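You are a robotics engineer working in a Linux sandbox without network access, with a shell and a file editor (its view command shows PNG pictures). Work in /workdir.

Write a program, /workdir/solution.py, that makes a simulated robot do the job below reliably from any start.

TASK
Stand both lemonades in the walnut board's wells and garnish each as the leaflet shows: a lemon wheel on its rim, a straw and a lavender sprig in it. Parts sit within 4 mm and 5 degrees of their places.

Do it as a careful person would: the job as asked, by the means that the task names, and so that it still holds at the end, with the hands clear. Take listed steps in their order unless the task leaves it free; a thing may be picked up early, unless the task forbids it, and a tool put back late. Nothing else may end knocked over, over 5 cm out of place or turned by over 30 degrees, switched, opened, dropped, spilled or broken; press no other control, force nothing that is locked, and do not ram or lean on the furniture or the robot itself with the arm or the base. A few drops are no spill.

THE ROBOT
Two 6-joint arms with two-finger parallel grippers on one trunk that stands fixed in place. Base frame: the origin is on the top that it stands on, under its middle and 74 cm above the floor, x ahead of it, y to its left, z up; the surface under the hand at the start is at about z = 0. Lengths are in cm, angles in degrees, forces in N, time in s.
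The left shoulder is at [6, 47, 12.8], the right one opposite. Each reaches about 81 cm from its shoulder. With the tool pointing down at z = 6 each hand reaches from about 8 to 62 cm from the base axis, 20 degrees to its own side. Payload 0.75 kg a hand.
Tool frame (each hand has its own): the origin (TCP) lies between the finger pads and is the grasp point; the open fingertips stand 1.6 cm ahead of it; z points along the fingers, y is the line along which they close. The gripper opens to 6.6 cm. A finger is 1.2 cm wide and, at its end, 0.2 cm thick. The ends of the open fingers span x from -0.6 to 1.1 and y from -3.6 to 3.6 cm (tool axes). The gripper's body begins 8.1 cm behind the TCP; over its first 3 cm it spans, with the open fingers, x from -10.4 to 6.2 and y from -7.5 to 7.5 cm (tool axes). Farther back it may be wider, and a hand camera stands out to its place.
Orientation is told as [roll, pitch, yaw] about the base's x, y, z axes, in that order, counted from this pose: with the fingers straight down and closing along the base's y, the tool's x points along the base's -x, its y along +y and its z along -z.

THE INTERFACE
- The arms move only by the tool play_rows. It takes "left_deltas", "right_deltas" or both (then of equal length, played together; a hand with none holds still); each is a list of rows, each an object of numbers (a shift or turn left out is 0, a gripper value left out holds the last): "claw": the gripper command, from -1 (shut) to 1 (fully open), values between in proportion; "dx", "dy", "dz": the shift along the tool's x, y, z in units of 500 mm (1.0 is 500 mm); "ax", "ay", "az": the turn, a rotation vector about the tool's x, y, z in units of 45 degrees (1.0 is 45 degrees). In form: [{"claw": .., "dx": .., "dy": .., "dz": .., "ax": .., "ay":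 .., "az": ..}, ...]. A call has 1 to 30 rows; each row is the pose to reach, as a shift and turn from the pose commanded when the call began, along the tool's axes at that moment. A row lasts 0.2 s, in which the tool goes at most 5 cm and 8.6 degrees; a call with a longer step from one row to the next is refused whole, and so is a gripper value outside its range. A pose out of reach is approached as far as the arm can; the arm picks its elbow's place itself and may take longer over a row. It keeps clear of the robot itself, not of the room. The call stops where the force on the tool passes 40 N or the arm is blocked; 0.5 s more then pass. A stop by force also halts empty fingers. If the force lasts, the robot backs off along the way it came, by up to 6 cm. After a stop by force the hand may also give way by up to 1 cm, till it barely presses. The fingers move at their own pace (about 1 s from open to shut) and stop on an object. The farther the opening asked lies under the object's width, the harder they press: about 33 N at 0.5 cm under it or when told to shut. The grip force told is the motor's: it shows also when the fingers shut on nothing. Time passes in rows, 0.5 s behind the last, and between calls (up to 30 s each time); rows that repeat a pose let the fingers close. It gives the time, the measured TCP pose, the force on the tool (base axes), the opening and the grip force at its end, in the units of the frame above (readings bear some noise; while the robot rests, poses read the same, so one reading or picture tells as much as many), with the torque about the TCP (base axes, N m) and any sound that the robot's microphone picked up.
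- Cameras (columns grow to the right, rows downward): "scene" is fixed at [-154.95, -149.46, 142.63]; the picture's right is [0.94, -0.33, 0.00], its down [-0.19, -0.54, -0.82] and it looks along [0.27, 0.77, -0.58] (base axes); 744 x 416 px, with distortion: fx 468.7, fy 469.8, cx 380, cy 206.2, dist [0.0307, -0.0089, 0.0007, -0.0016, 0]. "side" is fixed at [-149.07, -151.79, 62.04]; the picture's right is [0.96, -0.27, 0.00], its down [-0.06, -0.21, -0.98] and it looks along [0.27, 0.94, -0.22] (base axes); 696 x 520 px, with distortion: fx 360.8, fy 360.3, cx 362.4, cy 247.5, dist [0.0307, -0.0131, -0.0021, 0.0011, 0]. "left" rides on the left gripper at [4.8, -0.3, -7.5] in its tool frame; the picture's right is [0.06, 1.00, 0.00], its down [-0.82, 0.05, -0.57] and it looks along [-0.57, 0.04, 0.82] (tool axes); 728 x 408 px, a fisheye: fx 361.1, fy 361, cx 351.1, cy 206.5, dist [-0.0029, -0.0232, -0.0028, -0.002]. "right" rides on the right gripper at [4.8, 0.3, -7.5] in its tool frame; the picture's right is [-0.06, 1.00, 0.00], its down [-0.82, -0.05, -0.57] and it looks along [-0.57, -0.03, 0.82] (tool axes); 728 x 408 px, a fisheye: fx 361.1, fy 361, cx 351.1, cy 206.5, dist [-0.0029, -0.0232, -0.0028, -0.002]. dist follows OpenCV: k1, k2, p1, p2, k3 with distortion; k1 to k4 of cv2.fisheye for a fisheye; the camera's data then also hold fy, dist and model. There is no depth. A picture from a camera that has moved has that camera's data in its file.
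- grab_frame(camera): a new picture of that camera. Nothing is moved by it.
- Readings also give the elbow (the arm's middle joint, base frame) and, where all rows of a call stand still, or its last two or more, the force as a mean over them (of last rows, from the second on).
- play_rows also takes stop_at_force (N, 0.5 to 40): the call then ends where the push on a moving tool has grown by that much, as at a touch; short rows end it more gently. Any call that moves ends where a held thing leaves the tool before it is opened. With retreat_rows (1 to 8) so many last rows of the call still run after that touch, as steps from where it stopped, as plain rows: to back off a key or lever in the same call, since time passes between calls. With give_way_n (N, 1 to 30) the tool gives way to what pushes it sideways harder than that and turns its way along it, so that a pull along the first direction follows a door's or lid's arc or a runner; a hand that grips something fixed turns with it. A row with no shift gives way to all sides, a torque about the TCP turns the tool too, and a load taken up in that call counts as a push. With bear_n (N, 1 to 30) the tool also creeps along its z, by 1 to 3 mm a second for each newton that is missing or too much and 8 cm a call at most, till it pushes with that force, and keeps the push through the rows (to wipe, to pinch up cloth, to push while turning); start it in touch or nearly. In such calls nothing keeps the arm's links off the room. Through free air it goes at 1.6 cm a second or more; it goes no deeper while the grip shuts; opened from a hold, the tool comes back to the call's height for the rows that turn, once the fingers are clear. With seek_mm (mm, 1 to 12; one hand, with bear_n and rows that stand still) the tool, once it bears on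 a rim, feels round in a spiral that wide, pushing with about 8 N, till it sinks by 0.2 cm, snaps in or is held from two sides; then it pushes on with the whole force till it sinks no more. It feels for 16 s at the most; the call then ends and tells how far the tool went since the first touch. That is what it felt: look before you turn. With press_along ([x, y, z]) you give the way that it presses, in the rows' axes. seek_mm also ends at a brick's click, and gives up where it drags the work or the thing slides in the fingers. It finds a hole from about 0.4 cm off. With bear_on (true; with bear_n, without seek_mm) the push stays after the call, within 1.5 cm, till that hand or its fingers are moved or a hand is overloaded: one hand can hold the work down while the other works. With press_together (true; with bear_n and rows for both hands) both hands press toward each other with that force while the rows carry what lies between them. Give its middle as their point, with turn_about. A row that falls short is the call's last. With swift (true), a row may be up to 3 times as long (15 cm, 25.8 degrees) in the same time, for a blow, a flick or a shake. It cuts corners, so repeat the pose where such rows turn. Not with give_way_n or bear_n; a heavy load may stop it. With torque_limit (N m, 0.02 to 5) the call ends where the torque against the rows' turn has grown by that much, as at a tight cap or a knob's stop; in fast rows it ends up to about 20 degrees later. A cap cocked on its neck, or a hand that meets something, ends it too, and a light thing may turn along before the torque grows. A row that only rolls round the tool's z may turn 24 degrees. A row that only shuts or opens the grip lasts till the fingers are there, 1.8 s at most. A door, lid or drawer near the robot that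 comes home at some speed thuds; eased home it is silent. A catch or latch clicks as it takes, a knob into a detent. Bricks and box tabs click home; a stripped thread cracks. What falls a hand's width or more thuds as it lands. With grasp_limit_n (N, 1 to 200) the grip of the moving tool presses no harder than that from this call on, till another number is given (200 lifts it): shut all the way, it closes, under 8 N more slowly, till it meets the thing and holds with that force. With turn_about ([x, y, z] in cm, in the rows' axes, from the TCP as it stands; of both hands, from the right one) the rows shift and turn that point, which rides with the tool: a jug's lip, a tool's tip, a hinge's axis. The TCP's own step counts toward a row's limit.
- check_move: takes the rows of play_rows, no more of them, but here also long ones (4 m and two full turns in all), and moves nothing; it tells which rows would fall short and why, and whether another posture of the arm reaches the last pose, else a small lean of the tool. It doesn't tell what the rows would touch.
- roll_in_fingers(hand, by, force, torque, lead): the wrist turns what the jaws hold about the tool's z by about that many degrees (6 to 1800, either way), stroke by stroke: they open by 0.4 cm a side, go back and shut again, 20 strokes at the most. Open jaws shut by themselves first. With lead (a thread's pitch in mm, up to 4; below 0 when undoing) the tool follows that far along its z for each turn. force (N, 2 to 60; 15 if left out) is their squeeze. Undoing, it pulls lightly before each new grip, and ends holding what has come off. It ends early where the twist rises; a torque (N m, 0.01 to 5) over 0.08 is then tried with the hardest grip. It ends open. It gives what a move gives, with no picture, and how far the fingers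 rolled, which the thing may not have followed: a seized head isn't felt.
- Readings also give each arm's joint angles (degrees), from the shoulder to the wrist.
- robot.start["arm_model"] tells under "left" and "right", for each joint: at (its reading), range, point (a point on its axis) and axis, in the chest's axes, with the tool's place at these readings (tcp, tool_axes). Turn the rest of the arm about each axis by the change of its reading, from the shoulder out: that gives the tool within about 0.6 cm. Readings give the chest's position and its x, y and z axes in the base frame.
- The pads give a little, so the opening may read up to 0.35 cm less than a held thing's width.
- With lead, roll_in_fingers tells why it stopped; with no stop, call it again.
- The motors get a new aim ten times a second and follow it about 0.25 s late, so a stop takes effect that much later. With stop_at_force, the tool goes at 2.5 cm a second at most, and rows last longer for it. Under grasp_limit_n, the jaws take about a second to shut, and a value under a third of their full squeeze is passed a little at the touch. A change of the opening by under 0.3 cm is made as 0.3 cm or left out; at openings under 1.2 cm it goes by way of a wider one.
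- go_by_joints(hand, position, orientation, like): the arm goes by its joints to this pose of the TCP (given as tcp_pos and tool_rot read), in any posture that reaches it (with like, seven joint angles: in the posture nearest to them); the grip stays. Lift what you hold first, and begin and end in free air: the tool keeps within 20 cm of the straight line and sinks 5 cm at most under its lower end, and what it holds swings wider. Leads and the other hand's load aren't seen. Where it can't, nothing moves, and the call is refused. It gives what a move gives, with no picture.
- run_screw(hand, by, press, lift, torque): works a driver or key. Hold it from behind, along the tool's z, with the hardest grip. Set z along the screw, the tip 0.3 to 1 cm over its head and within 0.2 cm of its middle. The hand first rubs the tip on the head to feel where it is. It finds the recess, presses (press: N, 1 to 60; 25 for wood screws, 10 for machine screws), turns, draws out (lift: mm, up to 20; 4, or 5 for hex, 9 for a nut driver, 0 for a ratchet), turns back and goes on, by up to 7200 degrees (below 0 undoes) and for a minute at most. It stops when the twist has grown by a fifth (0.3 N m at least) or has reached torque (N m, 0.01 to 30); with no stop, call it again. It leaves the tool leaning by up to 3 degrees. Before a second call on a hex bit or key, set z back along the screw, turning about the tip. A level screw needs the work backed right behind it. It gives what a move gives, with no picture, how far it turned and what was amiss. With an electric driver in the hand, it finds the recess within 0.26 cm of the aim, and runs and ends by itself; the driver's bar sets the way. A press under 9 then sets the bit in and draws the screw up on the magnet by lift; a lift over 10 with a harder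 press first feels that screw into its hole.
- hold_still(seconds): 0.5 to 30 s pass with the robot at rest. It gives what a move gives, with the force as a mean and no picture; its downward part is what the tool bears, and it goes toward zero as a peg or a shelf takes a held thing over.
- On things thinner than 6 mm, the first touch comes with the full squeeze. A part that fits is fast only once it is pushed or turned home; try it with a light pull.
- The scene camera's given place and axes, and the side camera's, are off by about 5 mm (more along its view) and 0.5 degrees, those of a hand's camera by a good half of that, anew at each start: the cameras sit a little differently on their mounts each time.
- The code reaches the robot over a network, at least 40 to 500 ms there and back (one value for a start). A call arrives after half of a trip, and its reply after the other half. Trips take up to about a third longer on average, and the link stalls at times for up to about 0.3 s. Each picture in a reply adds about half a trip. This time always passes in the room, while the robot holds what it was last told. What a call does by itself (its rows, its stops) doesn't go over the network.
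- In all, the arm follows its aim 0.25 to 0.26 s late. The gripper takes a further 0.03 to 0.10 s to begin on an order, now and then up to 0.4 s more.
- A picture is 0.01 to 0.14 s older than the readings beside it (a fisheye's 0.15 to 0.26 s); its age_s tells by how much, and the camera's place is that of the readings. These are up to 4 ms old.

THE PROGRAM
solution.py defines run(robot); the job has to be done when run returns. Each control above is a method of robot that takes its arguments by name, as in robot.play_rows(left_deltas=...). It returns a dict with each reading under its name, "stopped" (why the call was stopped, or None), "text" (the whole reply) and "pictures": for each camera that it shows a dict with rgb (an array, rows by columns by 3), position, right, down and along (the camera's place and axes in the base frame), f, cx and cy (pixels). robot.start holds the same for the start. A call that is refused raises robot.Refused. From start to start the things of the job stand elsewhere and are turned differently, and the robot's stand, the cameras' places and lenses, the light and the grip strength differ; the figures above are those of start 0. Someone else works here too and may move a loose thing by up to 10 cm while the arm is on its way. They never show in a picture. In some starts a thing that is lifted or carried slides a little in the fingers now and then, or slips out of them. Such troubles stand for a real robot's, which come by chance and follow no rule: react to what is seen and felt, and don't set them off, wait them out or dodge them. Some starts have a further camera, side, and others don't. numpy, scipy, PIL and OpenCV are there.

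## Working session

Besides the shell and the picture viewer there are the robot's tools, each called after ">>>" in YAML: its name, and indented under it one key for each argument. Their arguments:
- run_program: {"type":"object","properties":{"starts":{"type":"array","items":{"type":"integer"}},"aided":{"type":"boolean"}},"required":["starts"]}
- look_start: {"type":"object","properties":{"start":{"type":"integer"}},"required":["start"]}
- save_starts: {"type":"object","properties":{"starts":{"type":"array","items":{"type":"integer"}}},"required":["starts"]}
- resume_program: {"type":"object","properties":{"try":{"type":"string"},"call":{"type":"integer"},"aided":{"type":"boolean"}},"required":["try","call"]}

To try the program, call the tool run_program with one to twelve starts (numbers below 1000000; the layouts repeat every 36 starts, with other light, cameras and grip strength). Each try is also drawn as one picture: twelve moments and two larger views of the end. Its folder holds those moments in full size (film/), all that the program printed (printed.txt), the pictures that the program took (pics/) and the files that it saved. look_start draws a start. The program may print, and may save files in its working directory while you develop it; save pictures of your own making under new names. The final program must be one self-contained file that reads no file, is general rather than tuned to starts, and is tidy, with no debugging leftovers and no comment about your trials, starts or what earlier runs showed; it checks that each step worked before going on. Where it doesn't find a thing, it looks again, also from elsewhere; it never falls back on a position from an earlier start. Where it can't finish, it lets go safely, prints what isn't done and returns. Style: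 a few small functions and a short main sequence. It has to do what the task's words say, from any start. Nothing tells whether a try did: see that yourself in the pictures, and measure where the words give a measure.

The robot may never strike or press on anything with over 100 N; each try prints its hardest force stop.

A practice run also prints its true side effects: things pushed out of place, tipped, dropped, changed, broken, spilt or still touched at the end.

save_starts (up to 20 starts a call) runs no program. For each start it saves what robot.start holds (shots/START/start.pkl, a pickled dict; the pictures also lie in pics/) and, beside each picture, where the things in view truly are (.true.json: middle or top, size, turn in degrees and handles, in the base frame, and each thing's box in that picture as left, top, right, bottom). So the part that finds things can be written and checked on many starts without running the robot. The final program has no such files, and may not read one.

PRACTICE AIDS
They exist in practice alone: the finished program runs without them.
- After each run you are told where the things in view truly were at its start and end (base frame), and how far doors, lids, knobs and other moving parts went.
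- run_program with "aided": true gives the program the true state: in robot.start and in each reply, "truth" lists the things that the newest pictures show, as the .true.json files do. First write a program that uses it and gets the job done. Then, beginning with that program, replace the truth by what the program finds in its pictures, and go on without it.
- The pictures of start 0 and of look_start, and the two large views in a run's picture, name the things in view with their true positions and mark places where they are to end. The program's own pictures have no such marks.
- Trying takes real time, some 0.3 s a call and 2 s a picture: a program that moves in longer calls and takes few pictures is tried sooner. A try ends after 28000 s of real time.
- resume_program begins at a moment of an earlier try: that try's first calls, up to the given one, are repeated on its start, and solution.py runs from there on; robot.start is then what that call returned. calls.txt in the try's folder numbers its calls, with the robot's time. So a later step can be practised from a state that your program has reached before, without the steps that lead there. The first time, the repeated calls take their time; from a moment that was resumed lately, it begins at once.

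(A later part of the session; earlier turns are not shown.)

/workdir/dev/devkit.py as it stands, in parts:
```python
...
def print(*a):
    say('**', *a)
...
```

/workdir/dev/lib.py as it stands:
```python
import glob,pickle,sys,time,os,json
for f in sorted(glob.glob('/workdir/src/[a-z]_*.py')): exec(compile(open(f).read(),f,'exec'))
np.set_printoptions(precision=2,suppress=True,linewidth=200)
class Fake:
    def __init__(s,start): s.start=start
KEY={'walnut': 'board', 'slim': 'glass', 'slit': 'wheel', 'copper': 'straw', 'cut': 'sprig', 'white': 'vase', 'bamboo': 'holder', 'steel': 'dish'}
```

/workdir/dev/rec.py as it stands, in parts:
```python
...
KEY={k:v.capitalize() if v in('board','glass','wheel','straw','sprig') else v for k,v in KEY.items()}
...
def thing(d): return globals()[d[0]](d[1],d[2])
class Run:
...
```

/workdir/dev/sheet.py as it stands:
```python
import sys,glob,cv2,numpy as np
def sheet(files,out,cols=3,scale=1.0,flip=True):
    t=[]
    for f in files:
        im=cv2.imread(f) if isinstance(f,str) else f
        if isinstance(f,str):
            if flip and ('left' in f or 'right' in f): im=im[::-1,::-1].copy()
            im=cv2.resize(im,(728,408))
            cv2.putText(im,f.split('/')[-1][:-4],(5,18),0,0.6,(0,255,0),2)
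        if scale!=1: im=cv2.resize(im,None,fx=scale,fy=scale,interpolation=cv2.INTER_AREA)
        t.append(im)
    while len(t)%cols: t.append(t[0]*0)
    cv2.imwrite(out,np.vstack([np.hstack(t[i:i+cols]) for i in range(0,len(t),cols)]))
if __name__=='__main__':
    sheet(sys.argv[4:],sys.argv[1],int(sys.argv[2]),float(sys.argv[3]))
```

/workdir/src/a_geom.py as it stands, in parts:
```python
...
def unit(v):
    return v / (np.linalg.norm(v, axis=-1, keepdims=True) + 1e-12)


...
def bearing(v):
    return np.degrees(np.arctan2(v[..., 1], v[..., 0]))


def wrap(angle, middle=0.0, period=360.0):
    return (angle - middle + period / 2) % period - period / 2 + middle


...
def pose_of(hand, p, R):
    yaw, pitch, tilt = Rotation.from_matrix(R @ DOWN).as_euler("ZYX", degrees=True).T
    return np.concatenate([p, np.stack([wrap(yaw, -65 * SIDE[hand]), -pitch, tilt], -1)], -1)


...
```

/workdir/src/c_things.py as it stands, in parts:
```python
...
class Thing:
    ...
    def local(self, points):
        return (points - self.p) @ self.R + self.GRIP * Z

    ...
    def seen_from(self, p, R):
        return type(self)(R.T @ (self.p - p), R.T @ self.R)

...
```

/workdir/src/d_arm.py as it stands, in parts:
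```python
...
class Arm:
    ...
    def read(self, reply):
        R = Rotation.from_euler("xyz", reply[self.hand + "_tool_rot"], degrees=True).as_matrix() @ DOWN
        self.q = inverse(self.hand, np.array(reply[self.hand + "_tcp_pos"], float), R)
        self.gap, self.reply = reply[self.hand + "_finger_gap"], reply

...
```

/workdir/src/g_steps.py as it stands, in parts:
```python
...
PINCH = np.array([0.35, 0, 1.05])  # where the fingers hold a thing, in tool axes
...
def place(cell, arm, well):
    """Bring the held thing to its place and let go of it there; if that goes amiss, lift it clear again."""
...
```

```bash
cd /workdir; cat > /tmp/k.py <<'E'
exec(open('/workdir/dev/rec.py').read())
R=Run('030_start26');print({k for p in R.pics for t in p['truth'] or [] for k in t})
print([t for t in R.pics[-1]['truth'] if 'sprig' in t['name']])
ims=[]
for run in ('030_start26','030_start1','030_start23','030_start29'):
    R=Run(run)
    for r in [r for r in R.rec if r['tag']=='release' and r['thing'][0]=='Sprig'][:2]:
        im=cv2.imread(R.files[r['k']])[::-1,::-1];ims.append(im[:, 230:530])
cv2.imwrite('/tmp/a.png',np.vstack([np.hstack(ims[:4]),np.hstack(ims[4:])]))
E
python3 /tmp/k.py
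```

```text
{'centre', 'tilt', 'yaw', 'name', 'foot_top_z', 'size'}
[{'name': 'cut lavender sprig', 'centre': [26.5, -5.3, 13.5], 'size': [1.2, 1.2, 23.0], 'yaw': -53.0, 'tilt': 2, 'foot_top_z': [2.0, 25.0]}, {'name': 'cut lavender sprig', 'centre': [29.9, 21.7, 11.2], 'size': [1.2, 1.2, 23.0], 'yaw': -95.0, 'tilt': 24, 'foot_top_z': [0.3, 22.1]}]
```

View /tmp/a.png

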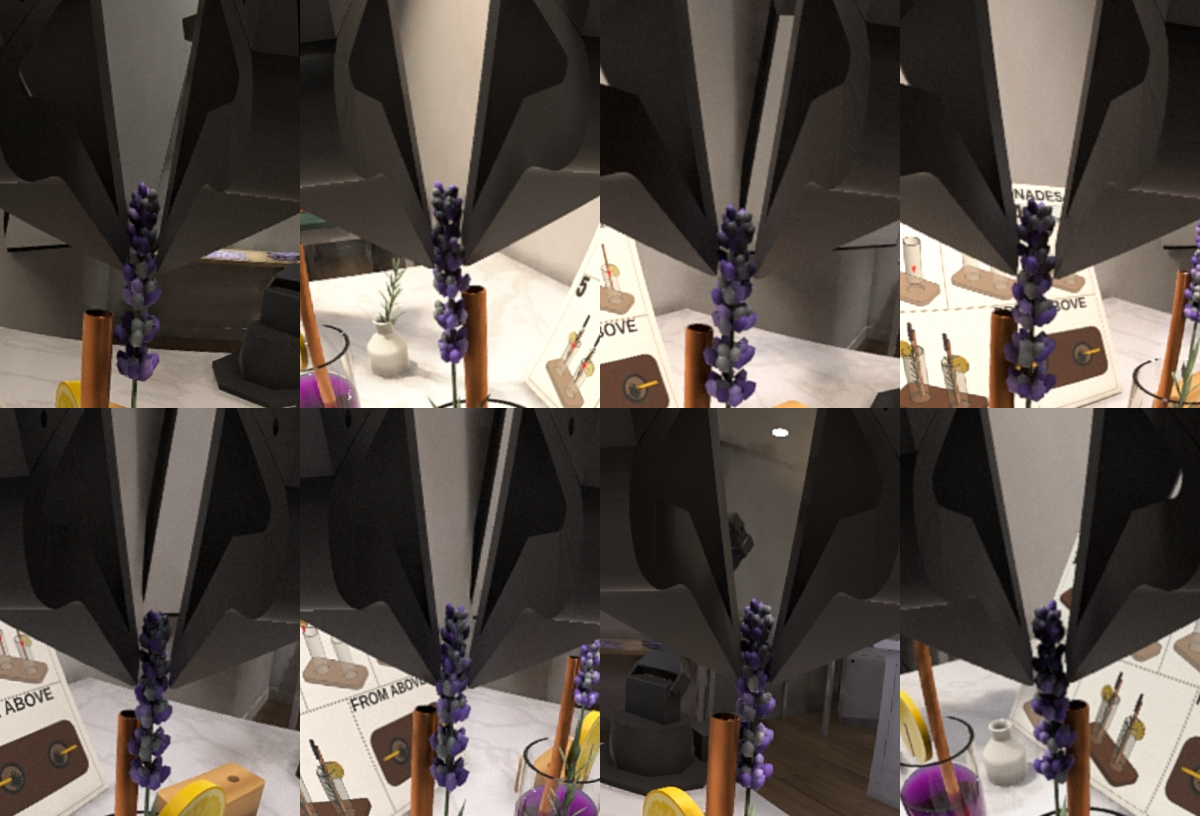

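```bash
cd /workdir; cat > dev/t_rel2.py <<'E'
exec(open('/workdir/dev/rec.py').read())
rows=[]
for d in sorted(glob.glob(f'/workdir/runs/{sys.argv[1]}')):
    if not os.path.exists(d+'/rec.pkl'): continue
    R=Run(d.split('/')[-1])
    for i,r in enumerate(R.rec):
        if r['tag']!='release' or r['thing'][0]!='Sprig': continue
        t=thing(r['thing']);m=t.place(11.5*Z)
        def tr(k,kind='Sprig'):
            T=[x for x in R.pics[k]['truth'] or [] if KEY.get(x['name'].split()[0])==kind and np.linalg.norm((np.array(x['centre'])-m))<5] if k<len(R.pics) else []
            return min(T,key=lambda x:np.linalg.norm(np.array(x['centre'])-m)) if T else None
        a=tr(r['k']);w=tr(r['k'],'Straw');z=[x for k in range(r['k']+1,r['k']+5) for x in [tr(k)] if x];w2=[x for k in range(r['k']+1,r['k']+5) for x in [tr(k,'Straw')] if x]
        if not a or not z or not w or w['tilt']>1: continue
        lean=t.R[:,2]*[1,1,0];u=unit(lean);v=np.cross(Z,u);B=np.array([u,v,Z]);L=np.degrees(np.linalg.norm(lean))
        top=B@(np.array(w['centre'])-a['centre']-8.2*t.R[:,2]);f=B@(np.array(z[0]['centre'])-a['centre'])
        p=pose_of(r['hand'],*r['tool']);held=t.seen_from(*r['tool']);g=held.local(PINCH)[2];pl=[x for x in R.rec[:i] if x['tag']=='plumb'][-1]
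        rows.append((top[1],'%2s %s hdg %4.0f lean %.1f t%d z %.1f | straw ahead %.2f left %5.2f | grip %.2f gap %.2f -> t%-2d moved %s straw t%d dyaw %d'%(d.split('start')[-1],r['hand'][0],wrap(p[3]-bearing(u)),L,a['tilt'],a['centre'][2],*top[:2],g,pl['own'][0]['gap'],z[0]['tilt'],f[:2].round(1),w2[0]['tilt'] if w2 else -1,wrap(z[0]['yaw']-a['yaw']))))
for _,s in sorted(rows): print(s)
E
python3 dev/t_rel2.py '030_*'
```

```text
23 l hdg  -47 lean 1.3 t2 z 13.9 | straw ahead 1.40 left -0.30 | grip 21.50 gap 0.81 -> t3  moved [ 0.2 -0.1] straw t0 dyaw 0
15 l hdg -134 lean 1.2 t2 z 13.8 | straw ahead 0.78 left -0.27 | grip 21.38 gap 0.85 -> t15 moved [-0.  -2.6] straw t0 dyaw -1
32 l hdg  -48 lean 1.5 t1 z 13.8 | straw ahead 1.07 left -0.20 | grip 21.33 gap 1.01 -> t14 moved [2.2 1.1] straw t0 dyaw 1
31 l hdg  -55 lean 1.3 t1 z 14.0 | straw ahead 1.11 left -0.19 | grip 21.51 gap 0.95 -> t12 moved [0.6 2.3] straw t0 dyaw -1
32 l hdg  -46 lean 1.8 t2 z 13.6 | straw ahead 1.39 left -0.18 | grip 21.11 gap 0.84 -> t17 moved [2.5 0.7] straw t0 dyaw 1
29 r hdg   41 lean 1.2 t2 z 13.8 | straw ahead 0.92 left -0.18 | grip 21.70 gap 0.93 -> t1  moved [-0.1 -0.1] straw t0 dyaw -1
 1 l hdg  -47 lean 1.4 t1 z 13.8 | straw ahead 1.18 left -0.17 | grip 21.85 gap 0.99 -> t2  moved [ 0.1 -0. ] straw t0 dyaw 0
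30 l hdg -128 lean 1.5 t1 z 13.9 | straw ahead 1.01 left -0.14 | grip 21.69 gap 0.83 -> t2  moved [ 0.1 -0. ] straw t0 dyaw 0
32 l hdg  -39 lean 1.5 t1 z 14.0 | straw ahead 1.12 left -0.14 | grip 21.93 gap 0.94 -> t15 moved [2.2 1.2] straw t0 dyaw 1
23 l hdg  -43 lean 1.6 t2 z 13.9 | straw ahead 1.15 left -0.13 | grip 21.59 gap 0.90 -> t2  moved [ 0.1 -0.1] straw t0 dyaw 0
 1 l hdg  -58 lean 1.3 t1 z 14.0 | straw ahead 1.11 left -0.11 | grip 22.11 gap 0.99 -> t1  moved [-0.  -0.1] straw t0 dyaw 0
30 l hdg  -57 lean 1.9 t3 z 13.8 | straw ahead 1.12 left -0.10 | grip 21.39 gap 0.83 -> t13 moved [ 1.7 -0.8] straw t0 dyaw -1
30 l hdg  -57 lean 1.9 t2 z 13.7 | straw ahead 0.92 left -0.10 | grip 21.82 gap 0.76 -> t2  moved [-0.1 -0.2] straw t0 dyaw 0
27 r hdg   40 lean 1.7 t2 z 13.8 | straw ahead 0.97 left -0.09 | grip 21.74 gap 0.95 -> t2  moved [0. 0.] straw t0 dyaw 0
31 l hdg  -57 lean 1.3 t1 z 13.9 | straw ahead 1.12 left -0.08 | grip 21.47 gap 0.92 -> t2  moved [0.1 0. ] straw t0 dyaw 0
29 l hdg  -60 lean 1.5 t2 z 13.7 | straw ahead 1.18 left -0.08 | grip 21.15 gap 0.93 -> t2  moved [ 0.1 -0. ] straw t0 dyaw 0
32 l hdg  -39 lean 1.7 t2 z 13.8 | straw ahead 1.23 left -0.05 | grip 21.09 gap 1.01 -> t15 moved [2.3 0.9] straw t0 dyaw 4
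30 l hdg  -54 lean 1.5 t2 z 13.8 | straw ahead 1.09 left -0.05 | grip 21.38 gap 0.83 -> t14 moved [1.4 2.2] straw t0 dyaw 5
33 l hdg  -59 lean 1.4 t1 z 13.9 | straw ahead 1.00 left -0.05 | grip 21.59 gap 0.83 -> t11 moved [1.8 0.8] straw t0 dyaw 0
15 l hdg  -51 lean 1.8 t2 z 13.8 | straw ahead 0.97 left -0.03 | grip 21.14 gap 0.84 -> t2  moved [0. 0.] straw t0 dyaw 0
22 l hdg  -55 lean 1.1 t1 z 13.7 | straw ahead 1.18 left -0.02 | grip 21.23 gap 0.86 -> t2  moved [0.1 0. ] straw t0 dyaw 0
27 l hdg -127 lean 1.7 t1 z 13.7 | straw ahead 1.27 left -0.02 | grip 21.71 gap 0.95 -> t13 moved [1.9 0.6] straw t0 dyaw 1
26 l hdg -115 lean 1.8 t1 z 13.9 | straw ahead 0.99 left -0.01 | grip 21.43 gap 0.80 -> t15 moved [ 2.2 -1.1] straw t0 dyaw 2
26 r hdg   55 lean 1.0 t1 z 14.0 | straw ahead 1.22 left -0.01 | grip 21.17 gap 0.95 -> t2  moved [0.2 0. ] straw t0 dyaw 0
15 r hdg   42 lean 1.6 t1 z 14.0 | straw ahead 0.82 left -0.00 | grip 21.66 gap 0.86 -> t14 moved [ 0.7 -2.4] straw t0 dyaw 2
22 l hdg  -49 lean 1.8 t2 z 13.8 | straw ahead 1.04 left  0.01 | grip 21.46 gap 0.86 -> t2  moved [0.1 0. ] straw t0 dyaw 0
26 r hdg   38 lean 1.4 t1 z 14.1 | straw ahead 1.06 left  0.02 | grip 21.61 gap 0.88 -> t13 moved [ 0.4 -2.3] straw t0 dyaw 0
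31 l hdg  -37 lean 2.0 t2 z 13.8 | straw ahead 0.93 left  0.05 | grip 21.68 gap 0.90 -> t2  moved [-0.1 -0. ] straw t0 dyaw 0
22 l hdg  -68 lean 1.1 t1 z 13.8 | straw ahead 1.16 left  0.05 | grip 21.41 gap 0.86 -> t14 moved [0.6 2.3] straw t0 dyaw 0
26 r hdg   54 lean 1.3 t1 z 13.9 | straw ahead 0.99 left  0.06 | grip 21.36 gap 0.80 -> t13 moved [ 0.6 -2.4] straw t0 dyaw 3
15 r hdg   42 lean 1.3 t1 z 13.8 | straw ahead 1.05 left  0.06 | grip 21.76 gap 0.90 -> t2  moved [ 0.1 -0. ] straw t0 dyaw 0
25 l hdg  -52 lean 1.3 t2 z 13.9 | straw ahead 1.01 left  0.07 | grip 21.78 gap 0.91 -> t4  moved [ 0.3 -0.5] straw t0 dyaw 0
25 l hdg  -70 lean 1.3 t2 z 13.7 | straw ahead 1.02 left  0.08 | grip 21.44 gap 0.94 -> t16 moved [ 2.2 -1.2] straw t0 dyaw -1
32 r hdg  104 lean 1.8 t2 z 13.8 | straw ahead 1.01 left  0.10 | grip 21.50 gap 0.84 -> t15 moved [2.  1.6] straw t0 dyaw -3
25 r hdg   51 lean 1.6 t2 z 13.7 | straw ahead 0.97 left  0.11 | grip 21.18 gap 0.96 -> t5  moved [ 0.5 -0.5] straw t0 dyaw 0
33 r hdg   57 lean 1.7 t3 z 13.8 | straw ahead 1.06 left  0.12 | grip 21.46 gap 0.81 -> t2  moved [0. 0.] straw t0 dyaw 0
33 l hdg  -45 lean 1.1 t1 z 14.0 | straw ahead 1.04 left  0.12 | grip 21.62 gap 0.88 -> t13 moved [ 2.1 -0.6] straw t0 dyaw -2
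29 l hdg -121 lean 1.4 t2 z 13.6 | straw ahead 1.00 left  0.23 | grip 21.23 gap 0.83 -> t4  moved [ 0.4 -0.5] straw t0 dyaw 0
25 r hdg   54 lean 1.4 t2 z 13.9 | straw ahead 0.97 left  0.31 | grip 21.77 gap 0.88 -> t5  moved [ 0.6 -0.4] straw t0 dyaw 0
```

```bash
cd /workdir; python3 dev/t_rel.py '028_*' | awk '{h=$2; f=$NF; if(f=="STANDS") next; a[h]=a[h]" "f"("$(NF-2)")"} END{for(k in a) print k,a[k]}' | tr ' ' '\n' | awk '/^[lr]$/{printf "\n%s: ",$0; next}{printf "%s ",$0}'; echo; python3 - <<'E'
exec(open('/workdir/dev/rec.py').read())
G=[]
for d in sorted(glob.glob('/workdir/runs/0[23][08]_*')):
    if not os.path.exists(d+'/rec.pkl'): continue
    R=Run(d.split('/')[-1])
    for i,r in enumerate(R.rec):
        if r['tag']=='release' and r['thing'][0]=='Sprig':
            pl=[x for x in R.rec[:i] if x['tag']=='plumb'][-1];o=pl['own'][0];h=thing(pl['out'][0]).seen_from(*o['tool'])
            ax=h.R[:,2];p=h.p+ax*(0.35-h.p[0])/ax[0] if abs(ax[0])>.3 else h.p
            G.append([o['gap'],h.local(PINCH)[2],*(h.p+ax*((PINCH-h.p)@ax)),np.degrees(np.arctan2(-ax[0],-ax[2])),wrap(bearing(h.R[:,0]),0,180)])
G=np.array(G);print(len(G),np.corrcoef(G.T)[0],G.mean(0),G.std(0));print(np.sort(G[:,0]))
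E
```

```text
l:  18(t15) 15(t15) 146(t12) 69(t12) 27(t16) 117(t8) 69(t12) 68(t12) 135(t8) -158(t8) 132(t12) 131(t12) 33(t12) -162(t9) 16(t4) -34(t9) 32(t13) 63(t1) 136(t12) 149(t13) 143(t12) 129(t13) 167(t12) -161(t7) 18(t15) 108(t15) 88(t11) 114(t8) 22(t13) -128(t7) 
r:  -98(t4) -70(t14) -126(t12) -152(t12) -160(t11) -123(t12) 139(t9) 117(t7) -143(t13) 118(t6) 152(t7) -115(t14) 104(t7) 117(t6) -40(t2) -40(t1) -96(t4) -10(t12) -13(t2) -25(t11) -6(t10) 
94 [ 1.   -0.02  0.07  0.12 -0.07  0.07 -0.11] [ 0.91 21.5   0.32  0.02  1.08 47.44  0.01] [0.07 0.26 0.14 0.16 0.15 7.03 0.13]
[0.76 0.77 0.8  0.8  0.81 0.81 0.82 0.82 0.83 0.83 0.83 0.83 0.83 0.84 0.84 0.84 0.84 0.85 0.85 0.85 0.85 0.86 0.86 0.86 0.86 0.86 0.86 0.88 0.88 0.88 0.88 0.88 0.88 0.88 0.89 0.9  0.9  0.9  0.9
 0.9  0.9  0.9  0.9  0.9  0.9  0.91 0.91 0.91 0.91 0.91 0.91 0.91 0.92 0.92 0.92 0.93 0.93 0.93 0.93 0.94 0.94 0.94 0.94 0.94 0.94 0.94 0.94 0.94 0.94 0.94 0.95 0.95 0.95 0.95 0.95 0.95 0.96 0.96
 0.96 0.97 0.97 0.97 0.97 0.98 0.99 0.99 1.   1.01 1.01 1.02 1.02 1.04 1.1  1.15]
```

```bash
cd /workdir; grep -h "RELEASE Sprig" runs/030_start{29,32,26}/out.txt | cut -c1-140; awk '$1>=640 && $1<=760' runs/030_start29/out.txt | grep -v "sight\|compare" | cut -c1-160 | tail -22; cut -c1-6 runs/030_start29/snaps.txt | tr '\n' ' '; grep -h "glass not\|clearly\|slipped" -B3 runs/030_start32/out.txt | cut -c1-200 | head -24
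```

```text
 757  1197 p173   RELEASE Sprig left lean [ 1.37 -0.03] believed-true [-0.14  0.12  0.18] true z 13.6 tilt 2
 890  1400 p206   RELEASE Sprig right lean [1.16 0.3 ] believed-true [-0.13 -0.14 -0.02] true z 13.8 tilt 2
 985  1557 p229   RELEASE Sprig left lean [1.53 0.08] believed-true [-0.06  0.03  0.07] true z 13.7 tilt 2
 844  1261 p175   RELEASE Sprig left lean [ 1.4  -0.53] believed-true [-0.09 -0.09 -0.01] true z 14.0 tilt 1
 977  1472 p208   RELEASE Sprig left lean [ 1.53 -0.76] believed-true [-0.03  0.01  0.14] true z 13.8 tilt 2
1116  1709 p241   RELEASE Sprig left lean [ 1.7  -0.58] believed-true [0.1  0.03 0.16] true z 13.6 tilt 2
1248  1931 p274   RELEASE Sprig left lean [ 1.41 -0.62] believed-true [-0.07 -0.08  0.08] true z 13.8 tilt 1
1389  2164 p307   RELEASE Sprig right lean [ 1.63 -0.69] believed-true [-0.13  0.03  0.07] true z 13.8 tilt 2
 812  1323 p176   RELEASE Sprig left lean [1.58 0.87] believed-true [-0.05 -0.   -0.09] true z 13.9 tilt 1
1069  1743 p243   RELEASE Sprig right lean [1.21 0.38] believed-true [-0.03 -0.12  0.08] true z 13.9 tilt 1
1204  1979 p276   RELEASE Sprig right lean [1.22 0.64] believed-true [-0.   -0.04 -0.21] true z 14.1 tilt 1
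1340  2225 p309   RELEASE Sprig right lean [0.97 0.3 ] believed-true [ 0.04  0.01 -0.01] true z 14.0 tilt 1
 662  1038 p150   grip 6.6 right [17.19 -3.26 21.7  82.5  39.68 -0.87] F [-0.6, -1.3, -1.0] gap 6.59
 663  1041 p150 ADVANCE Straw 1 {}
 663  1041 p150  INSPECT
 677  1062 p154   in_place Straw 1 YES [ 0.03  0.04 -0.01]
 677  1062 p154 ADVANCE Sprig 1 {}
 677  1062 p154  PICK
 680  1068 p154   grip 6.6 left [  28.52   -4.01   18.55 -203.02   13.12   37.13] F [-0.7, 0.3, 0.1] gap 6.59
 694  1088 p157    settle 2 ok [-0.01  0.04  0.01] [ 0.19 -0.09 -0.23] F [-0.1, 0.8, -1.0]
 697  1090 p158    settle 1 ok [ 0.06  0.08 -0.02] [-0.19 -0.1   0.4 ] F [-0.3, 0.8, 0.0]
 700  1093 p159    settle 1 ok [-0.01 -0.02  0.08] [-0.16 -0.11 -0.04] F [-0.5, -1.1, 0.1]
 701  1098 p159   grip 0 left [ 26.12  14.21  21.54 -71.15  32.5    9.94] F [0.1, -0.3, 0.6] gap 0.83
 702  1102 p159 ADVANCE Sprig 1 {}
 702  1102 p159  PLACE
 705  1110 p159    settle 1 ok [ 0.04  0.02 -0.02] [ 0.06 -0.12 -0.06] F [-0.5, 1.5, -1.3]
 742  1163 p171   plumb #57 Sprig at [15.22  2.06 14.66] tilt 1.15 | err [-0.13 -0.01  0.16] true tilt 2 coarse [1.14 0.35] fine [1.03 0.51] sd [0.06 0.11 0.11]
 746  1176 p171    settle 1 ok [ 0.09 -0.06  0.1 ] [-0.28 -0.06  0.16] F [1.6, -3.2, 2.0]
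 749  1185 p171    settle 3 ok [-0.09 -0.1  -0.13] [-0.13 -0.01 -0.26] F [2.1, -2.7, 0.2]
 755  1196 p172    settle 4 ok [-0.02  0.02 -0.05] [-0.06  0.16 -0.15] F [1.4, -2.0, 0.6]
 757  1197 p173   RELEASE Sprig left lean [ 1.37 -0.03] believed-true [-0.14  0.12  0.18] true z 13.6 tilt 2
 758  1200 p173   grip 6.6 left [  16.65   -2.39   24.42 -122.27   55.48   -2.  ] F [0.7, -0.9, -0.1] gap 6.59
 759  1202 p173 ADVANCE Straw 1 {}
 759  1202 p173  INSPECT
(117,  (139,  (189,  (204,  (228,  (282,  (296,  (320,  (378,  (393,  (418,  (470,  (484,  (509,  (567,  (581,  (605,  (663,  (677,  (702,  (759,  (785,  (812,  (832,  (892,  (906,  (932,  (987,  (1002, (1017,  139   248 p29   PLACE
 142   254 p29     settle 1 ok [0.08 0.01 0.02] [-0.08 -0.14  0.06] F [0.0, 2.1, 0.2]
 154   268 p33    compare #4 Glass at [15.74 -5.39 11.64] tilt 4.63 | err [ 0.87 -2.94  2.24] true tilt 28 | q 7:124/8:124/10:80 157:167/120:173/0:29 sd 0.08 0.63
 155   270 p33  ** the glass is not clearly seen at its place
--
 155   270 p33   PLACE
 165   284 p33     settle 6 NO [ 0.15  0.02 -0.01] [ 0.01 -0.16 -0.45] F [-1.7, 1.1, -0.2]
 177   301 p37    compare #5 Glass at [15.36 -5.65 11.58] tilt 1.72 | err [-0.02 -3.4   2.18] true tilt 28 | q 19:114/9:119/10:78 102:114/106:161/2:36 sd 0.08 0.42
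 178   302 p37  ** the glass is not clearly seen at its place
--
 178   302 p37   PLACE
 183   313 p37     settle 1 ok [ 0.05 -0.03  0.04] [-0.17 -0.33 -0.24] F [-0.1, -1.0, 1.0]
 195   326 p41    compare #6 Glass at [15.51 -5.62 11.83] tilt 2.72 | err [-0.37 -3.17  2.43] true tilt 27 | q 16:124/13:124/12:78 164:176/133:176/3:39 sd 0.10 0.51
 196   328 p41  ** the glass is not clearly seen at its place
--
 196   328 p41   PLACE
 206   345 p41     settle 6 NO [-0.18 -0.05  0.02] [-0.13  0.13  0.02] F [0.4, -1.3, 1.2]
 218   357 p45    compare #7 Glass at [15.16 -5.38 11.33] tilt 4.46 | err [ 0.48 -2.83  1.93] true tilt 27 | q 7:107/8:124/9:73 164:176/126:178/0:31 sd 0.10 0.72
 219   359 p45  ** the glass is not clearly seen at its place
--
 219   359 p45   PLACE
 229   374 p45     settle 6 NO [ 0.42  0.03 -0.09] [-0.28 -0.52 -0.23] F [0.9, -0.4, 0.1]
 241   388 p49    compare #8 Glass at [15.94 -5.88 11.41] tilt 0.74 | err [-0.44 -3.52  2.01] true tilt 28 | q 5:124/13:124/8:76 161:174/120:165/4:39 sd 0.09 0.52
 242   389 p49  ** the glass is not clearly seen at its place
```

```bash
cd /workdir && wc -l src/*.py && cat src/d_arm.py src/e_plan.py
```

```text
  171 src/a_geom.py
  171 src/b_view.py
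  320 src/c_things.py
  219 src/d_arm.py
  137 src/e_plan.py
  188 src/f_cell.py
  296 src/g_steps.py
   78 src/z_main.py
 1580 total


# ---------------------------------------------------------------- arms

# The hand as balls [x, y, z, radius] in tool axes; the fingers' y is counted from the pad.
FINGER_BALLS = np.array([[0.3, 0.1, 1.1, 0.55], [0.3, 0.4, 0.1, 0.75], [0.2, 0.9, -1.2, 1.0], [0.8, 1.4, -2.7, 1.2],
                         [-0.9, 1.4, -2.7, 1.2], [1.0, 1.6, -4.6, 1.4], [-1.5, 1.6, -4.6, 1.4], [0.6, 2.0, -6.8, 1.8],
                         [-1.5, 2.0, -6.8, 1.8]])
BODY_BALLS = np.array([[-0.4, y, -10.6, 3.0] for y in (-5.2, -1.8, 1.8, 5.2)] + [
    [5.0, 0, -8.3, 1.6], [-8.0, 0, -10.6, 3.0], [-4.5, 0, -11.5, 2.6], [0, 0, -14.5, 4.0], [0, 0, -20, 3.6]])
# Prior spreads of an arm's calibration: six joint offsets, a shift, and a turn of the camera.
CALIBRATION_SPREAD = np.array([1.5, 1.2, 1.2, 3.5, 1.8, 3.5, 0.35, 0.35, 0.25, 0.2, 0.2, 0.2])


class Arm:
    """One arm: where it truly is, what its camera sees, and how to move it against its joints' friction."""

    def __init__(self, robot, hand):
        self.robot, self.hand = robot, hand
        self.calibration, self.slack = np.zeros(12), np.zeros(6)
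        self.held = None  # in tool axes
        self.origin = None  # the poses after and before lifting it
        self.read(robot.start)
        p, R = forward(hand, self.q)[:2]
        self.picture = robot.start["pictures"][hand]
        eye, axes = self.given_eye(self.picture)
        self.given_mount = self.mount = R.T @ (eye - p), R.T @ axes

    @staticmethod
    def given_eye(picture):
        axes = np.array([picture["right"], picture["down"], picture["along"]], float).T
        return np.array(picture["position"], float), Rotation.from_matrix(axes).as_matrix()

    def call(self, control, **arguments):
        try:
            return getattr(self.robot, control)(**arguments)
        except self.robot.Refused as refusal:
            raise Trouble(f"the {self.hand} arm refuses: {refusal}") from refusal

    def read(self, reply):
        R = Rotation.from_euler("xyz", reply[self.hand + "_tool_rot"], degrees=True).as_matrix() @ DOWN
        self.q = inverse(self.hand, np.array(reply[self.hand + "_tcp_pos"], float), R)
        self.gap, self.reply = reply[self.hand + "_finger_gap"], reply

    def true_tool(self, q, calibration=None):
        calibration = self.calibration if calibration is None else calibration
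        p, R = forward(self.hand, q + calibration[:6])[:2]
        return p + calibration[6:9], R

    def true_mount(self, calibration=None):
        D = turn((self.calibration if calibration is None else calibration)[9:])
        return 1.6 * Z + D @ (self.mount[0] - 1.6 * Z), D @ self.mount[1]

    @property
    def tool(self):
        return self.true_tool(self.q)

    @property
    def pose(self):
        return pose_of(self.hand, *self.tool)

    @property
    def homeward(self):
        return unit((shoulder(self.hand) - self.tool[0]) * [1, 1, 0])

    @property
    def upright_pitch(self):
        """The pitch at which the held thing is upright."""
        return np.degrees(np.arctan2(-self.held.R[0, 2], -self.held.R[2, 2]))

    def joints(self, poses):
        """The readings at which the tool truly has these poses."""
        return inverse(self.hand, poses[..., :3] - self.calibration[6:9], axes_of(poses)) - self.calibration[:6]

    def view_of(self, picture, gap):
        eye, axes = self.given_eye(picture)
        R = axes @ self.given_mount[1].T
        q = inverse(self.hand, eye - R @ self.given_mount[0], R)
        view = View(picture, self.true_tool(q), self.true_mount(), gap)
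        view.q = q
        return view

    def look(self):
        self.read(self.call("hold_still", seconds=0.5))
        self.check_hold()
        return self.view_of(self.call("grab_frame", camera=self.hand)["pictures"][self.hand], self.gap)

    def check_hold(self):
        if self.held and (self.gap < self.held.GAPS[0] or "left the tool" in (self.reply["stopped"] or "")):
            thing, self.held = self.held.carried(*self.tool), None
            raise Slipped(self, thing)

    def balls(self, poses, empty=False):
        """Centres and radii of balls that fill the arm, the hand and its load (or the open hand) at some poses."""
        load, sizes = self.held.balls() if self.held and not empty else (np.zeros((0, 3)), [])
        local = np.vstack([finger_points(FINGER_BALLS[:, :3], OPEN if empty else self.gap), BODY_BALLS[:, :3], load])
        hand = poses[..., None, :3] + local @ np.swapaxes(axes_of(poses), -1, -2)
        elbow, wrist = forward(self.hand, self.joints(poses))[2:]
        links = [shoulder(self.hand) + t * (elbow - shoulder(self.hand)) for t in (0.8, 1)]
        links += [elbow + t * (wrist - elbow) for t in (0.2, 0.4, 0.6, 0.8)]
        radii = np.r_[np.tile(FINGER_BALLS[:, 3], 2), BODY_BALLS[:, 3], sizes, [3.2] * 6]
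        return np.concatenate([hand, np.stack(links, -2)], -2), radii

    def rows(self, joints):
        """The rows that lead from the first of some joint angles through the others."""
        p, R = forward(self.hand, joints)[:2]
        rows = np.c_[(p[1:] - p[0]) @ R[0] / 50, turned_by(R[0].T @ R[1:]) / 45]
        return {self.hand + "_deltas": [dict(zip(("dx", "dy", "dz", "ax", "ay", "az"), row)) for row in rows.tolist()]}

    def can_follow(self, corners):
        """Whether the robot keeps clear of itself on a way."""
        poses = polyline([self.pose, *corners], 1, 2)
        poses = poses[np.unique(np.linspace(0, len(poses) - 1, 31).astype(int))]
        return "meet the robot" not in self.call("check_move", **self.rows(self.joints(poses)))["text"]

    def play(self, poses):
        """Play rows through some poses. Each joint is led by its friction's dead band, and eased at the end."""
        slack, last, aims = self.slack, self.q, [self.q + FRICTION * self.slack]
        for q in self.joints(poses):
            slack, last = np.clip(slack + (q - last) / 0.05, -1, 1), q
            aims.append(q + FRICTION * slack)
        aims = np.array(aims + [aims[-1], last])
        elbow, wrist = forward(self.hand, aims)[2:]
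        aims[:, 1] -= 0.02 * np.linalg.norm((wrist - shoulder(self.hand))[:, :2], axis=1)
        aims[:, 2] -= 0.017 * np.linalg.norm((wrist - elbow)[:, :2], axis=1)
        self.read(self.call("play_rows", **self.rows(aims)))
        self.slack = np.clip(0.4 * (last - self.q) / FRICTION, -1, 1)
        self.check_hold()
        if self.reply["stopped"]:
            raise Trouble(f"the {self.hand} arm was stopped: {self.reply['stopped']}")
        if "out of reach" in self.reply["text"] and np.linalg.norm(self.tool[0] - poses[-1, :3]) > 0.5:
            raise Trouble(f"the {self.hand} arm falls short of its aim")

    def move(self, *corners, step=2.5):
        """Go straight from corner to corner."""
        poses = polyline([self.pose, *corners], step, 2 * step)[1:]
        for part in np.array_split(poses, int(np.ceil(len(poses) / 27))):
            self.play(part)

    def settle(self, goal, within=0.1, lean=0.5, tries=6, step=1.0, run_up=()):
        """Move to a pose and correct, by way of a run-up, till the readings agree with it. Tells if they do."""
        for again in range(tries):
            self.move(*run_up[:again], goal, step=step)
            p, R = self.tool
            miss = turned_by(R @ axes_of(goal).T)
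            if np.all(np.abs(p - goal[:3]) < within) and np.hypot(*miss[:2]) < lean and abs(miss[2]) < 0.8:
                return True
        return False

    def grip(self, gap, force=None):
        limit = {"grasp_limit_n": force} if force else {}
        rows = [{"claw": float(np.clip(2 * gap / OPEN - 1, -1, 1))}] * 4
        self.read(self.call("play_rows", **{self.hand + "_deltas": rows}, **limit))


def polyline(corners, step, turn_step):
    """Poses along straight lines between corners, evenly spaced."""
    poses = [corners[0]]
    for a, b in zip(corners, corners[1:]):
        n = max(np.linalg.norm((b - a)[:3]) / step, turning(a, b) / turn_step, 1)
        poses += list(np.linspace(a, b, int(np.ceil(n)) + 1)[1:])
    return np.array(poses)


def turning(a, b):
    """An upper bound on the angle through which the tool turns from pose a to pose b."""
    yaw, pitch, tilt = np.moveaxis(np.abs(b - a)[..., 3:], -1, 0)
    lean = np.sin(np.radians(np.maximum(np.abs(a[..., 4]), np.abs(b[..., 4]))))
    return np.sqrt(yaw ** 2 + pitch ** 2 + tilt ** 2 + 2 * yaw * tilt * lean)


def fit_mount(arm, views):
    """Find where the camera sits on the hand, from the open fingers' edges in the mean of some pictures."""
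    picture = dict(views[0].picture, rgb=np.mean([view.picture["rgb"] for view in views], 0))
    view = View(picture, (np.zeros(3), np.eye(3)), arm.given_mount, OPEN)
    view.free[:] = 1
    fit = measure([view], [Fingers(np.zeros(3), np.eye(3))], [spread(0.25, 0.3), FIXED], (0.6, 0.3, 0.15, 0.07, 0.04))
    if fit.hits.sum() > 0.6 * fit.shown.sum():
        arm.mount = fit.views[0].p, fit.views[0].R


def sight_board(view, guesses):
    """Measure a view's camera against the board; None if the board is near none of the guesses.

    Gives the guess, and a function that tells how badly a camera pose and a board go with the picture.
    """
    fits = [measure([view], [guess], [spread(2, 3), FIXED], (2, 1.2, 0.6, 0.3, 0.2)) for guess in guesses]
    fit = max(fits, key=lambda fit: fit.hits.sum() ** 2 / (fit.shown.sum() + 1), default=None)
    if not fit or fit.hits.sum() < max(70, 0.6 * fit.shown.sum()):
        return None
    seen, guess = fit.views[0], fit.things[0]
    eye, axes, lever = seen.p, seen.R, seen.tool[0] - seen.p
    whiten = np.linalg.inv(np.linalg.cholesky(fit.covariance[:6, :6] + np.diag(spread(0.1, 0.2) ** 2)))

    def misfit(p, R, board):
        D = guess.R @ board.R.T @ R @ axes.T
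        return whiten @ np.r_[guess.place(board.local(p)) - eye + D @ lever - lever, turned_by(D)]

    return guess, misfit


def calibrate(arms, sightings, board):
    """Fit both arms' calibrations and the board's pose to all sightings (arm, readings, misfit) of the board."""
    def board_at(x):
        return board.moved(np.r_[x[:2], 0, 0, 0, x[2]])

    def misfits(x):
        rows = [x[3:] / np.tile(CALIBRATION_SPREAD, len(arms))]
        for arm, q, misfit in sightings:
            calibration = x[3:].reshape(-1, 12)[arms.index(arm)]
            (p, R), (eye, axes) = arm.true_tool(q, calibration), arm.true_mount(calibration)
            row = misfit(p + R @ eye, R @ axes, board_at(x))
            rows.append(row / (1 + row @ row / 40) ** 0.25)
        return np.concatenate(rows)

    x = least_squares(misfits, np.concatenate([np.zeros(3)] + [arm.calibration for arm in arms]), max_nfev=12).x
    for arm, calibration in zip(arms, x[3:].reshape(-1, 12)):
        arm.calibration = calibration
    return board_at(x)


# ---------------------------------------------------------------- planning
# An obstacle is a set of upright cylinders, one a row: [x, y, radius, bottom, top].

TABLE = np.array([[0, 0, 300, -50, 0.0]])
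MAST = np.array([[0, 0, 5.2, 0, 12]] + [[2.8 - 0.35 * z, 0, 3.2, z, z + 4] for z in range(12, 70, 4)])
ARM_BASES = np.array([[x, y, radius, 0, top] for x, radius, top in ((6, 8, 17.0), (-7, 8, 9)) for y in (47, -47)])
LEAFLET_ZONE = np.array([[131 + 0.7 * z, 0, 100, 0, z + 3] for z in range(0, 25, 4)])
UNSURVEYED = np.array([[0, 0, 300, 0, 23.0]])
EFFORT = np.array([1, 1, 1, 0.15, 0.15, 0.15])  # weights of a pose's parts in the length of a way
RANDOM = np.random.default_rng(1)


def as_obstacle(centres, radii):
    centres, radii = centres.reshape(-1, 3), np.broadcast_to(radii, centres.shape[:-1]).ravel()
    return np.c_[centres[:, :2], radii, centres[:, 2] - radii, centres[:, 2] + radii]


def distance_to(obstacle, points, far=8.0):
    """How far each point is from an obstacle, up to far; below 0 inside it."""
    flat, (ox, oy, radius, bottom, top) = points.reshape(-1, 3), obstacle.T
    low, high = np.min([ox - radius, oy - radius, bottom], 1) - far, np.max([ox + radius, oy + radius, top], 1) + far
    near = np.flatnonzero(np.all([(flat[:, i] > low[i]) & (flat[:, i] < high[i]) for i in range(3)], 0))
    x, y, z = flat[near].T.astype(np.float32, order="C")
    least, distances = np.full(len(near), far, np.float32), np.full(len(flat), far, np.float32)
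    for ox, oy, radius, bottom, top in obstacle.tolist():
        side, over = np.sqrt((x - ox) ** 2 + (y - oy) ** 2) - radius, np.maximum(bottom - z, z - top)
        corner = np.sqrt(np.maximum(side, 0) ** 2 + np.maximum(over, 0) ** 2)
        least = np.minimum(least, corner + np.minimum(np.maximum(side, over), 0))
    distances[near] = least
    return distances.reshape(points.shape[:-1])


def clearance(arm, poses, obstacles, empty=False):
    """How far the arm stays from each obstacle (last axis) at some poses."""
    centres, radii = arm.balls(poses, empty)
    return np.stack([np.min(distance_to(obstacle, centres) - radii, -1) for obstacle in obstacles], -1)


def joint_room(arm, poses):
    """Degrees to the nearest joint limit, or to having the wrist right over the shoulder."""
    q = arm.joints(poses)
    lean = q[..., 1] + (q[..., 2] + KINK) / 2
    return np.minimum(np.minimum(q - JOINT_LOW, JOINT_HIGH - q).min(-1), 3 * (lean - 12))


def effort(a, b):
    return np.linalg.norm((a - b) * EFFORT, axis=-1)


def routes(arm, goal, obstacles):
    """Corners of clear ways to the goal, ever more roundabout. A load leans no more on the way than at its ends."""
    start = arm.pose
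    ends = clearance(arm, np.array([start, goal]), obstacles)
    room = min(0, *joint_room(arm, np.array([start, goal]))) - 1.5

    def cost(paths, shyness=0.15):
        run = np.pad(np.cumsum(effort(paths[:, 1:], paths[:, :-1]), 1), ((0, 0), (1, 0)))[..., None]
        needed, wished = (np.minimum(ends[0] + k * run, ends[1] + k * (run[:, -1:] - run)) for k in (0.15, shyness))
        clear = clearance(arm, paths, obstacles)
        strain = np.maximum(room - joint_room(arm, paths), 0).max(1)
        strain += np.abs(np.diff(arm.joints(paths), axis=1)).max((1, 2)) > 90
        tight = np.maximum(np.minimum(wished, 3) - clear, 0).max(2)
        safe = (strain == 0) & np.all(clear > np.minimum(needed - 0.25, 1.2), (1, 2))
        return run[:, -1, 0] + 30 * tight.max(1) ** 2 + 60 * np.mean(tight, 1) + 20 * strain + 100 * ~safe, safe

    price, safe = cost(polyline([start, goal], 1, 3)[None])
    if safe[0] and price[0] < effort(start, goal) + 3:
        yield [goal]
    stray = np.array([6, 6, 5, 25, 10, 8]) * ([1, 1, 1, 1, 0, 0] if arm.held else 1)
    for boldness, shyness in ((1, 0.15), (1.5, 0.4), (2, 0.8)):
        lifted = np.linspace(start, goal, 3) + np.multiply.outer([0, 4, 8, 13, 18], [0, 0, 1, 0, 0, 0])[:, None]
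        elite = np.vstack([lifted, np.linspace(start, goal, 5)[None, 1:4]])
        for scale in np.geomspace(boldness, 0.12, 9):
            noise = RANDOM.normal(size=(100, 3, 6)) * (RANDOM.random((100, 3, 1)) < 0.6)
            vias = np.vstack([elite, elite[RANDOM.integers(len(elite), size=100)] + noise * stray * scale])
            corners = np.concatenate([np.tile(start, (len(vias), 1, 1)), vias, np.tile(goal, (len(vias), 1, 1))], 1)
            paths = np.linspace(corners[:, :-1], corners[:, 1:], 8, endpoint=False, axis=2).reshape(len(vias), -1, 6)
            elite = vias[np.argsort(cost(np.concatenate([paths, corners[:, -1:]], 1), shyness)[0])[:10]]
        for vias in elite:
            if cost(polyline([start, *vias, goal], 0.8, 3)[None])[1][0]:
                yield [*vias, goal]
                break


def travel(arm, goals, obstacles):
    """Go to the first of some goals to which there is a clear way, and tell which it was.

    A goal is a pose, or a pose followed by others that the arm must be able to go on to from there.
    """
    for i, (goal, *beyond) in enumerate(map(np.atleast_2d, goals)):
        for corners in routes(arm, goal, obstacles):
            if arm.can_follow(corners + beyond):
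                arm.move(*corners, step=2.0 if arm.held else 3.0)
                return i
    raise Trouble(f"the {arm.hand} arm has no clear way to where it is needed")


def travel_to_best(arm, poses, scores, obstacles):
    best = np.argsort(-scores)[[rank for rank in (0, 1, 2, 4, 8, 16, 32, 64, 128) if rank < len(scores)]]
    return best[travel(arm, poses[best], obstacles)]


def run_up(arm, near, goal, obstacles):
    """A clear pose about a near one, from which all joints have to slide to the goal, so that none sticks short."""
    poses = near + np.array([[0, 0, up, yaw, 0, 0] for up in (0, 1) for yaw in (-6, -3, 0, 3, 6)])
    sliding = np.min(np.abs(arm.joints(poses) - arm.joints(goal)) / FRICTION, 1)
    tight = np.maximum(1.5 - clearance(arm, poses, obstacles), 0).sum(1) + (joint_room(arm, poses) < 0)
    return poses[[np.argmax(sliding - 10 * tight)]]


def vantages(arm, points, distance, obstacles, screens, count=20000):
    """The present pose and random ones, if clear, from which the hand's camera looks toward some points.

    Gives the poses, the camera's places, and which of the points each one shows.
    """
    eye = View(arm.picture, (np.zeros(3), np.eye(3)), arm.true_mount(), arm.gap)
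    pitch, sway = (arm.upright_pitch, [175, 12, 12]) if arm.held else (15, [175, 50, 60])
    angles = RANDOM.uniform(-1, 1, (count, 3)) * sway + [-65 * SIDE[arm.hand], pitch, 0]
    rays = eye.rays(RANDOM.uniform([0.25, 0.1], [0.75, 0.8], (count, 2)) * eye.size)
    target = eye.p + rays * RANDOM.uniform(*distance, (count, 1))
    offsets = np.einsum("nij,nj->ni", axes_of(np.pad(angles, ((0, 0), (3, 0)))), target)
    poses = np.vstack([arm.pose, np.c_[points.mean(0) - offsets, angles]])
    poses = poses[joint_room(arm, poses) > 2]
    poses = poses[clearance(arm, poses, obstacles).min(-1) > 2.5]
    pixels = eye.pixels((points - poses[:, None, :3]) @ axes_of(poses))
    seen = eye.holds(pixels, 14) & eye.shows(pixels)
    keep = np.argsort(-seen.sum(1), kind="stable")[:900]
    poses, seen = poses[keep], seen[keep]
    eyes = poses[:, :3] + axes_of(poses) @ eye.p
    sights = np.linspace(eyes[:, None], points + 4 * unit(eyes[:, None] - points), 16)
    for screen in screens:
        seen &= distance_to(screen, sights, 0.1).min(0) > 0
    if not seen.any():
        raise Trouble(f"the {arm.hand} hand has nowhere to look from")
    return poses, eyes, seen
```

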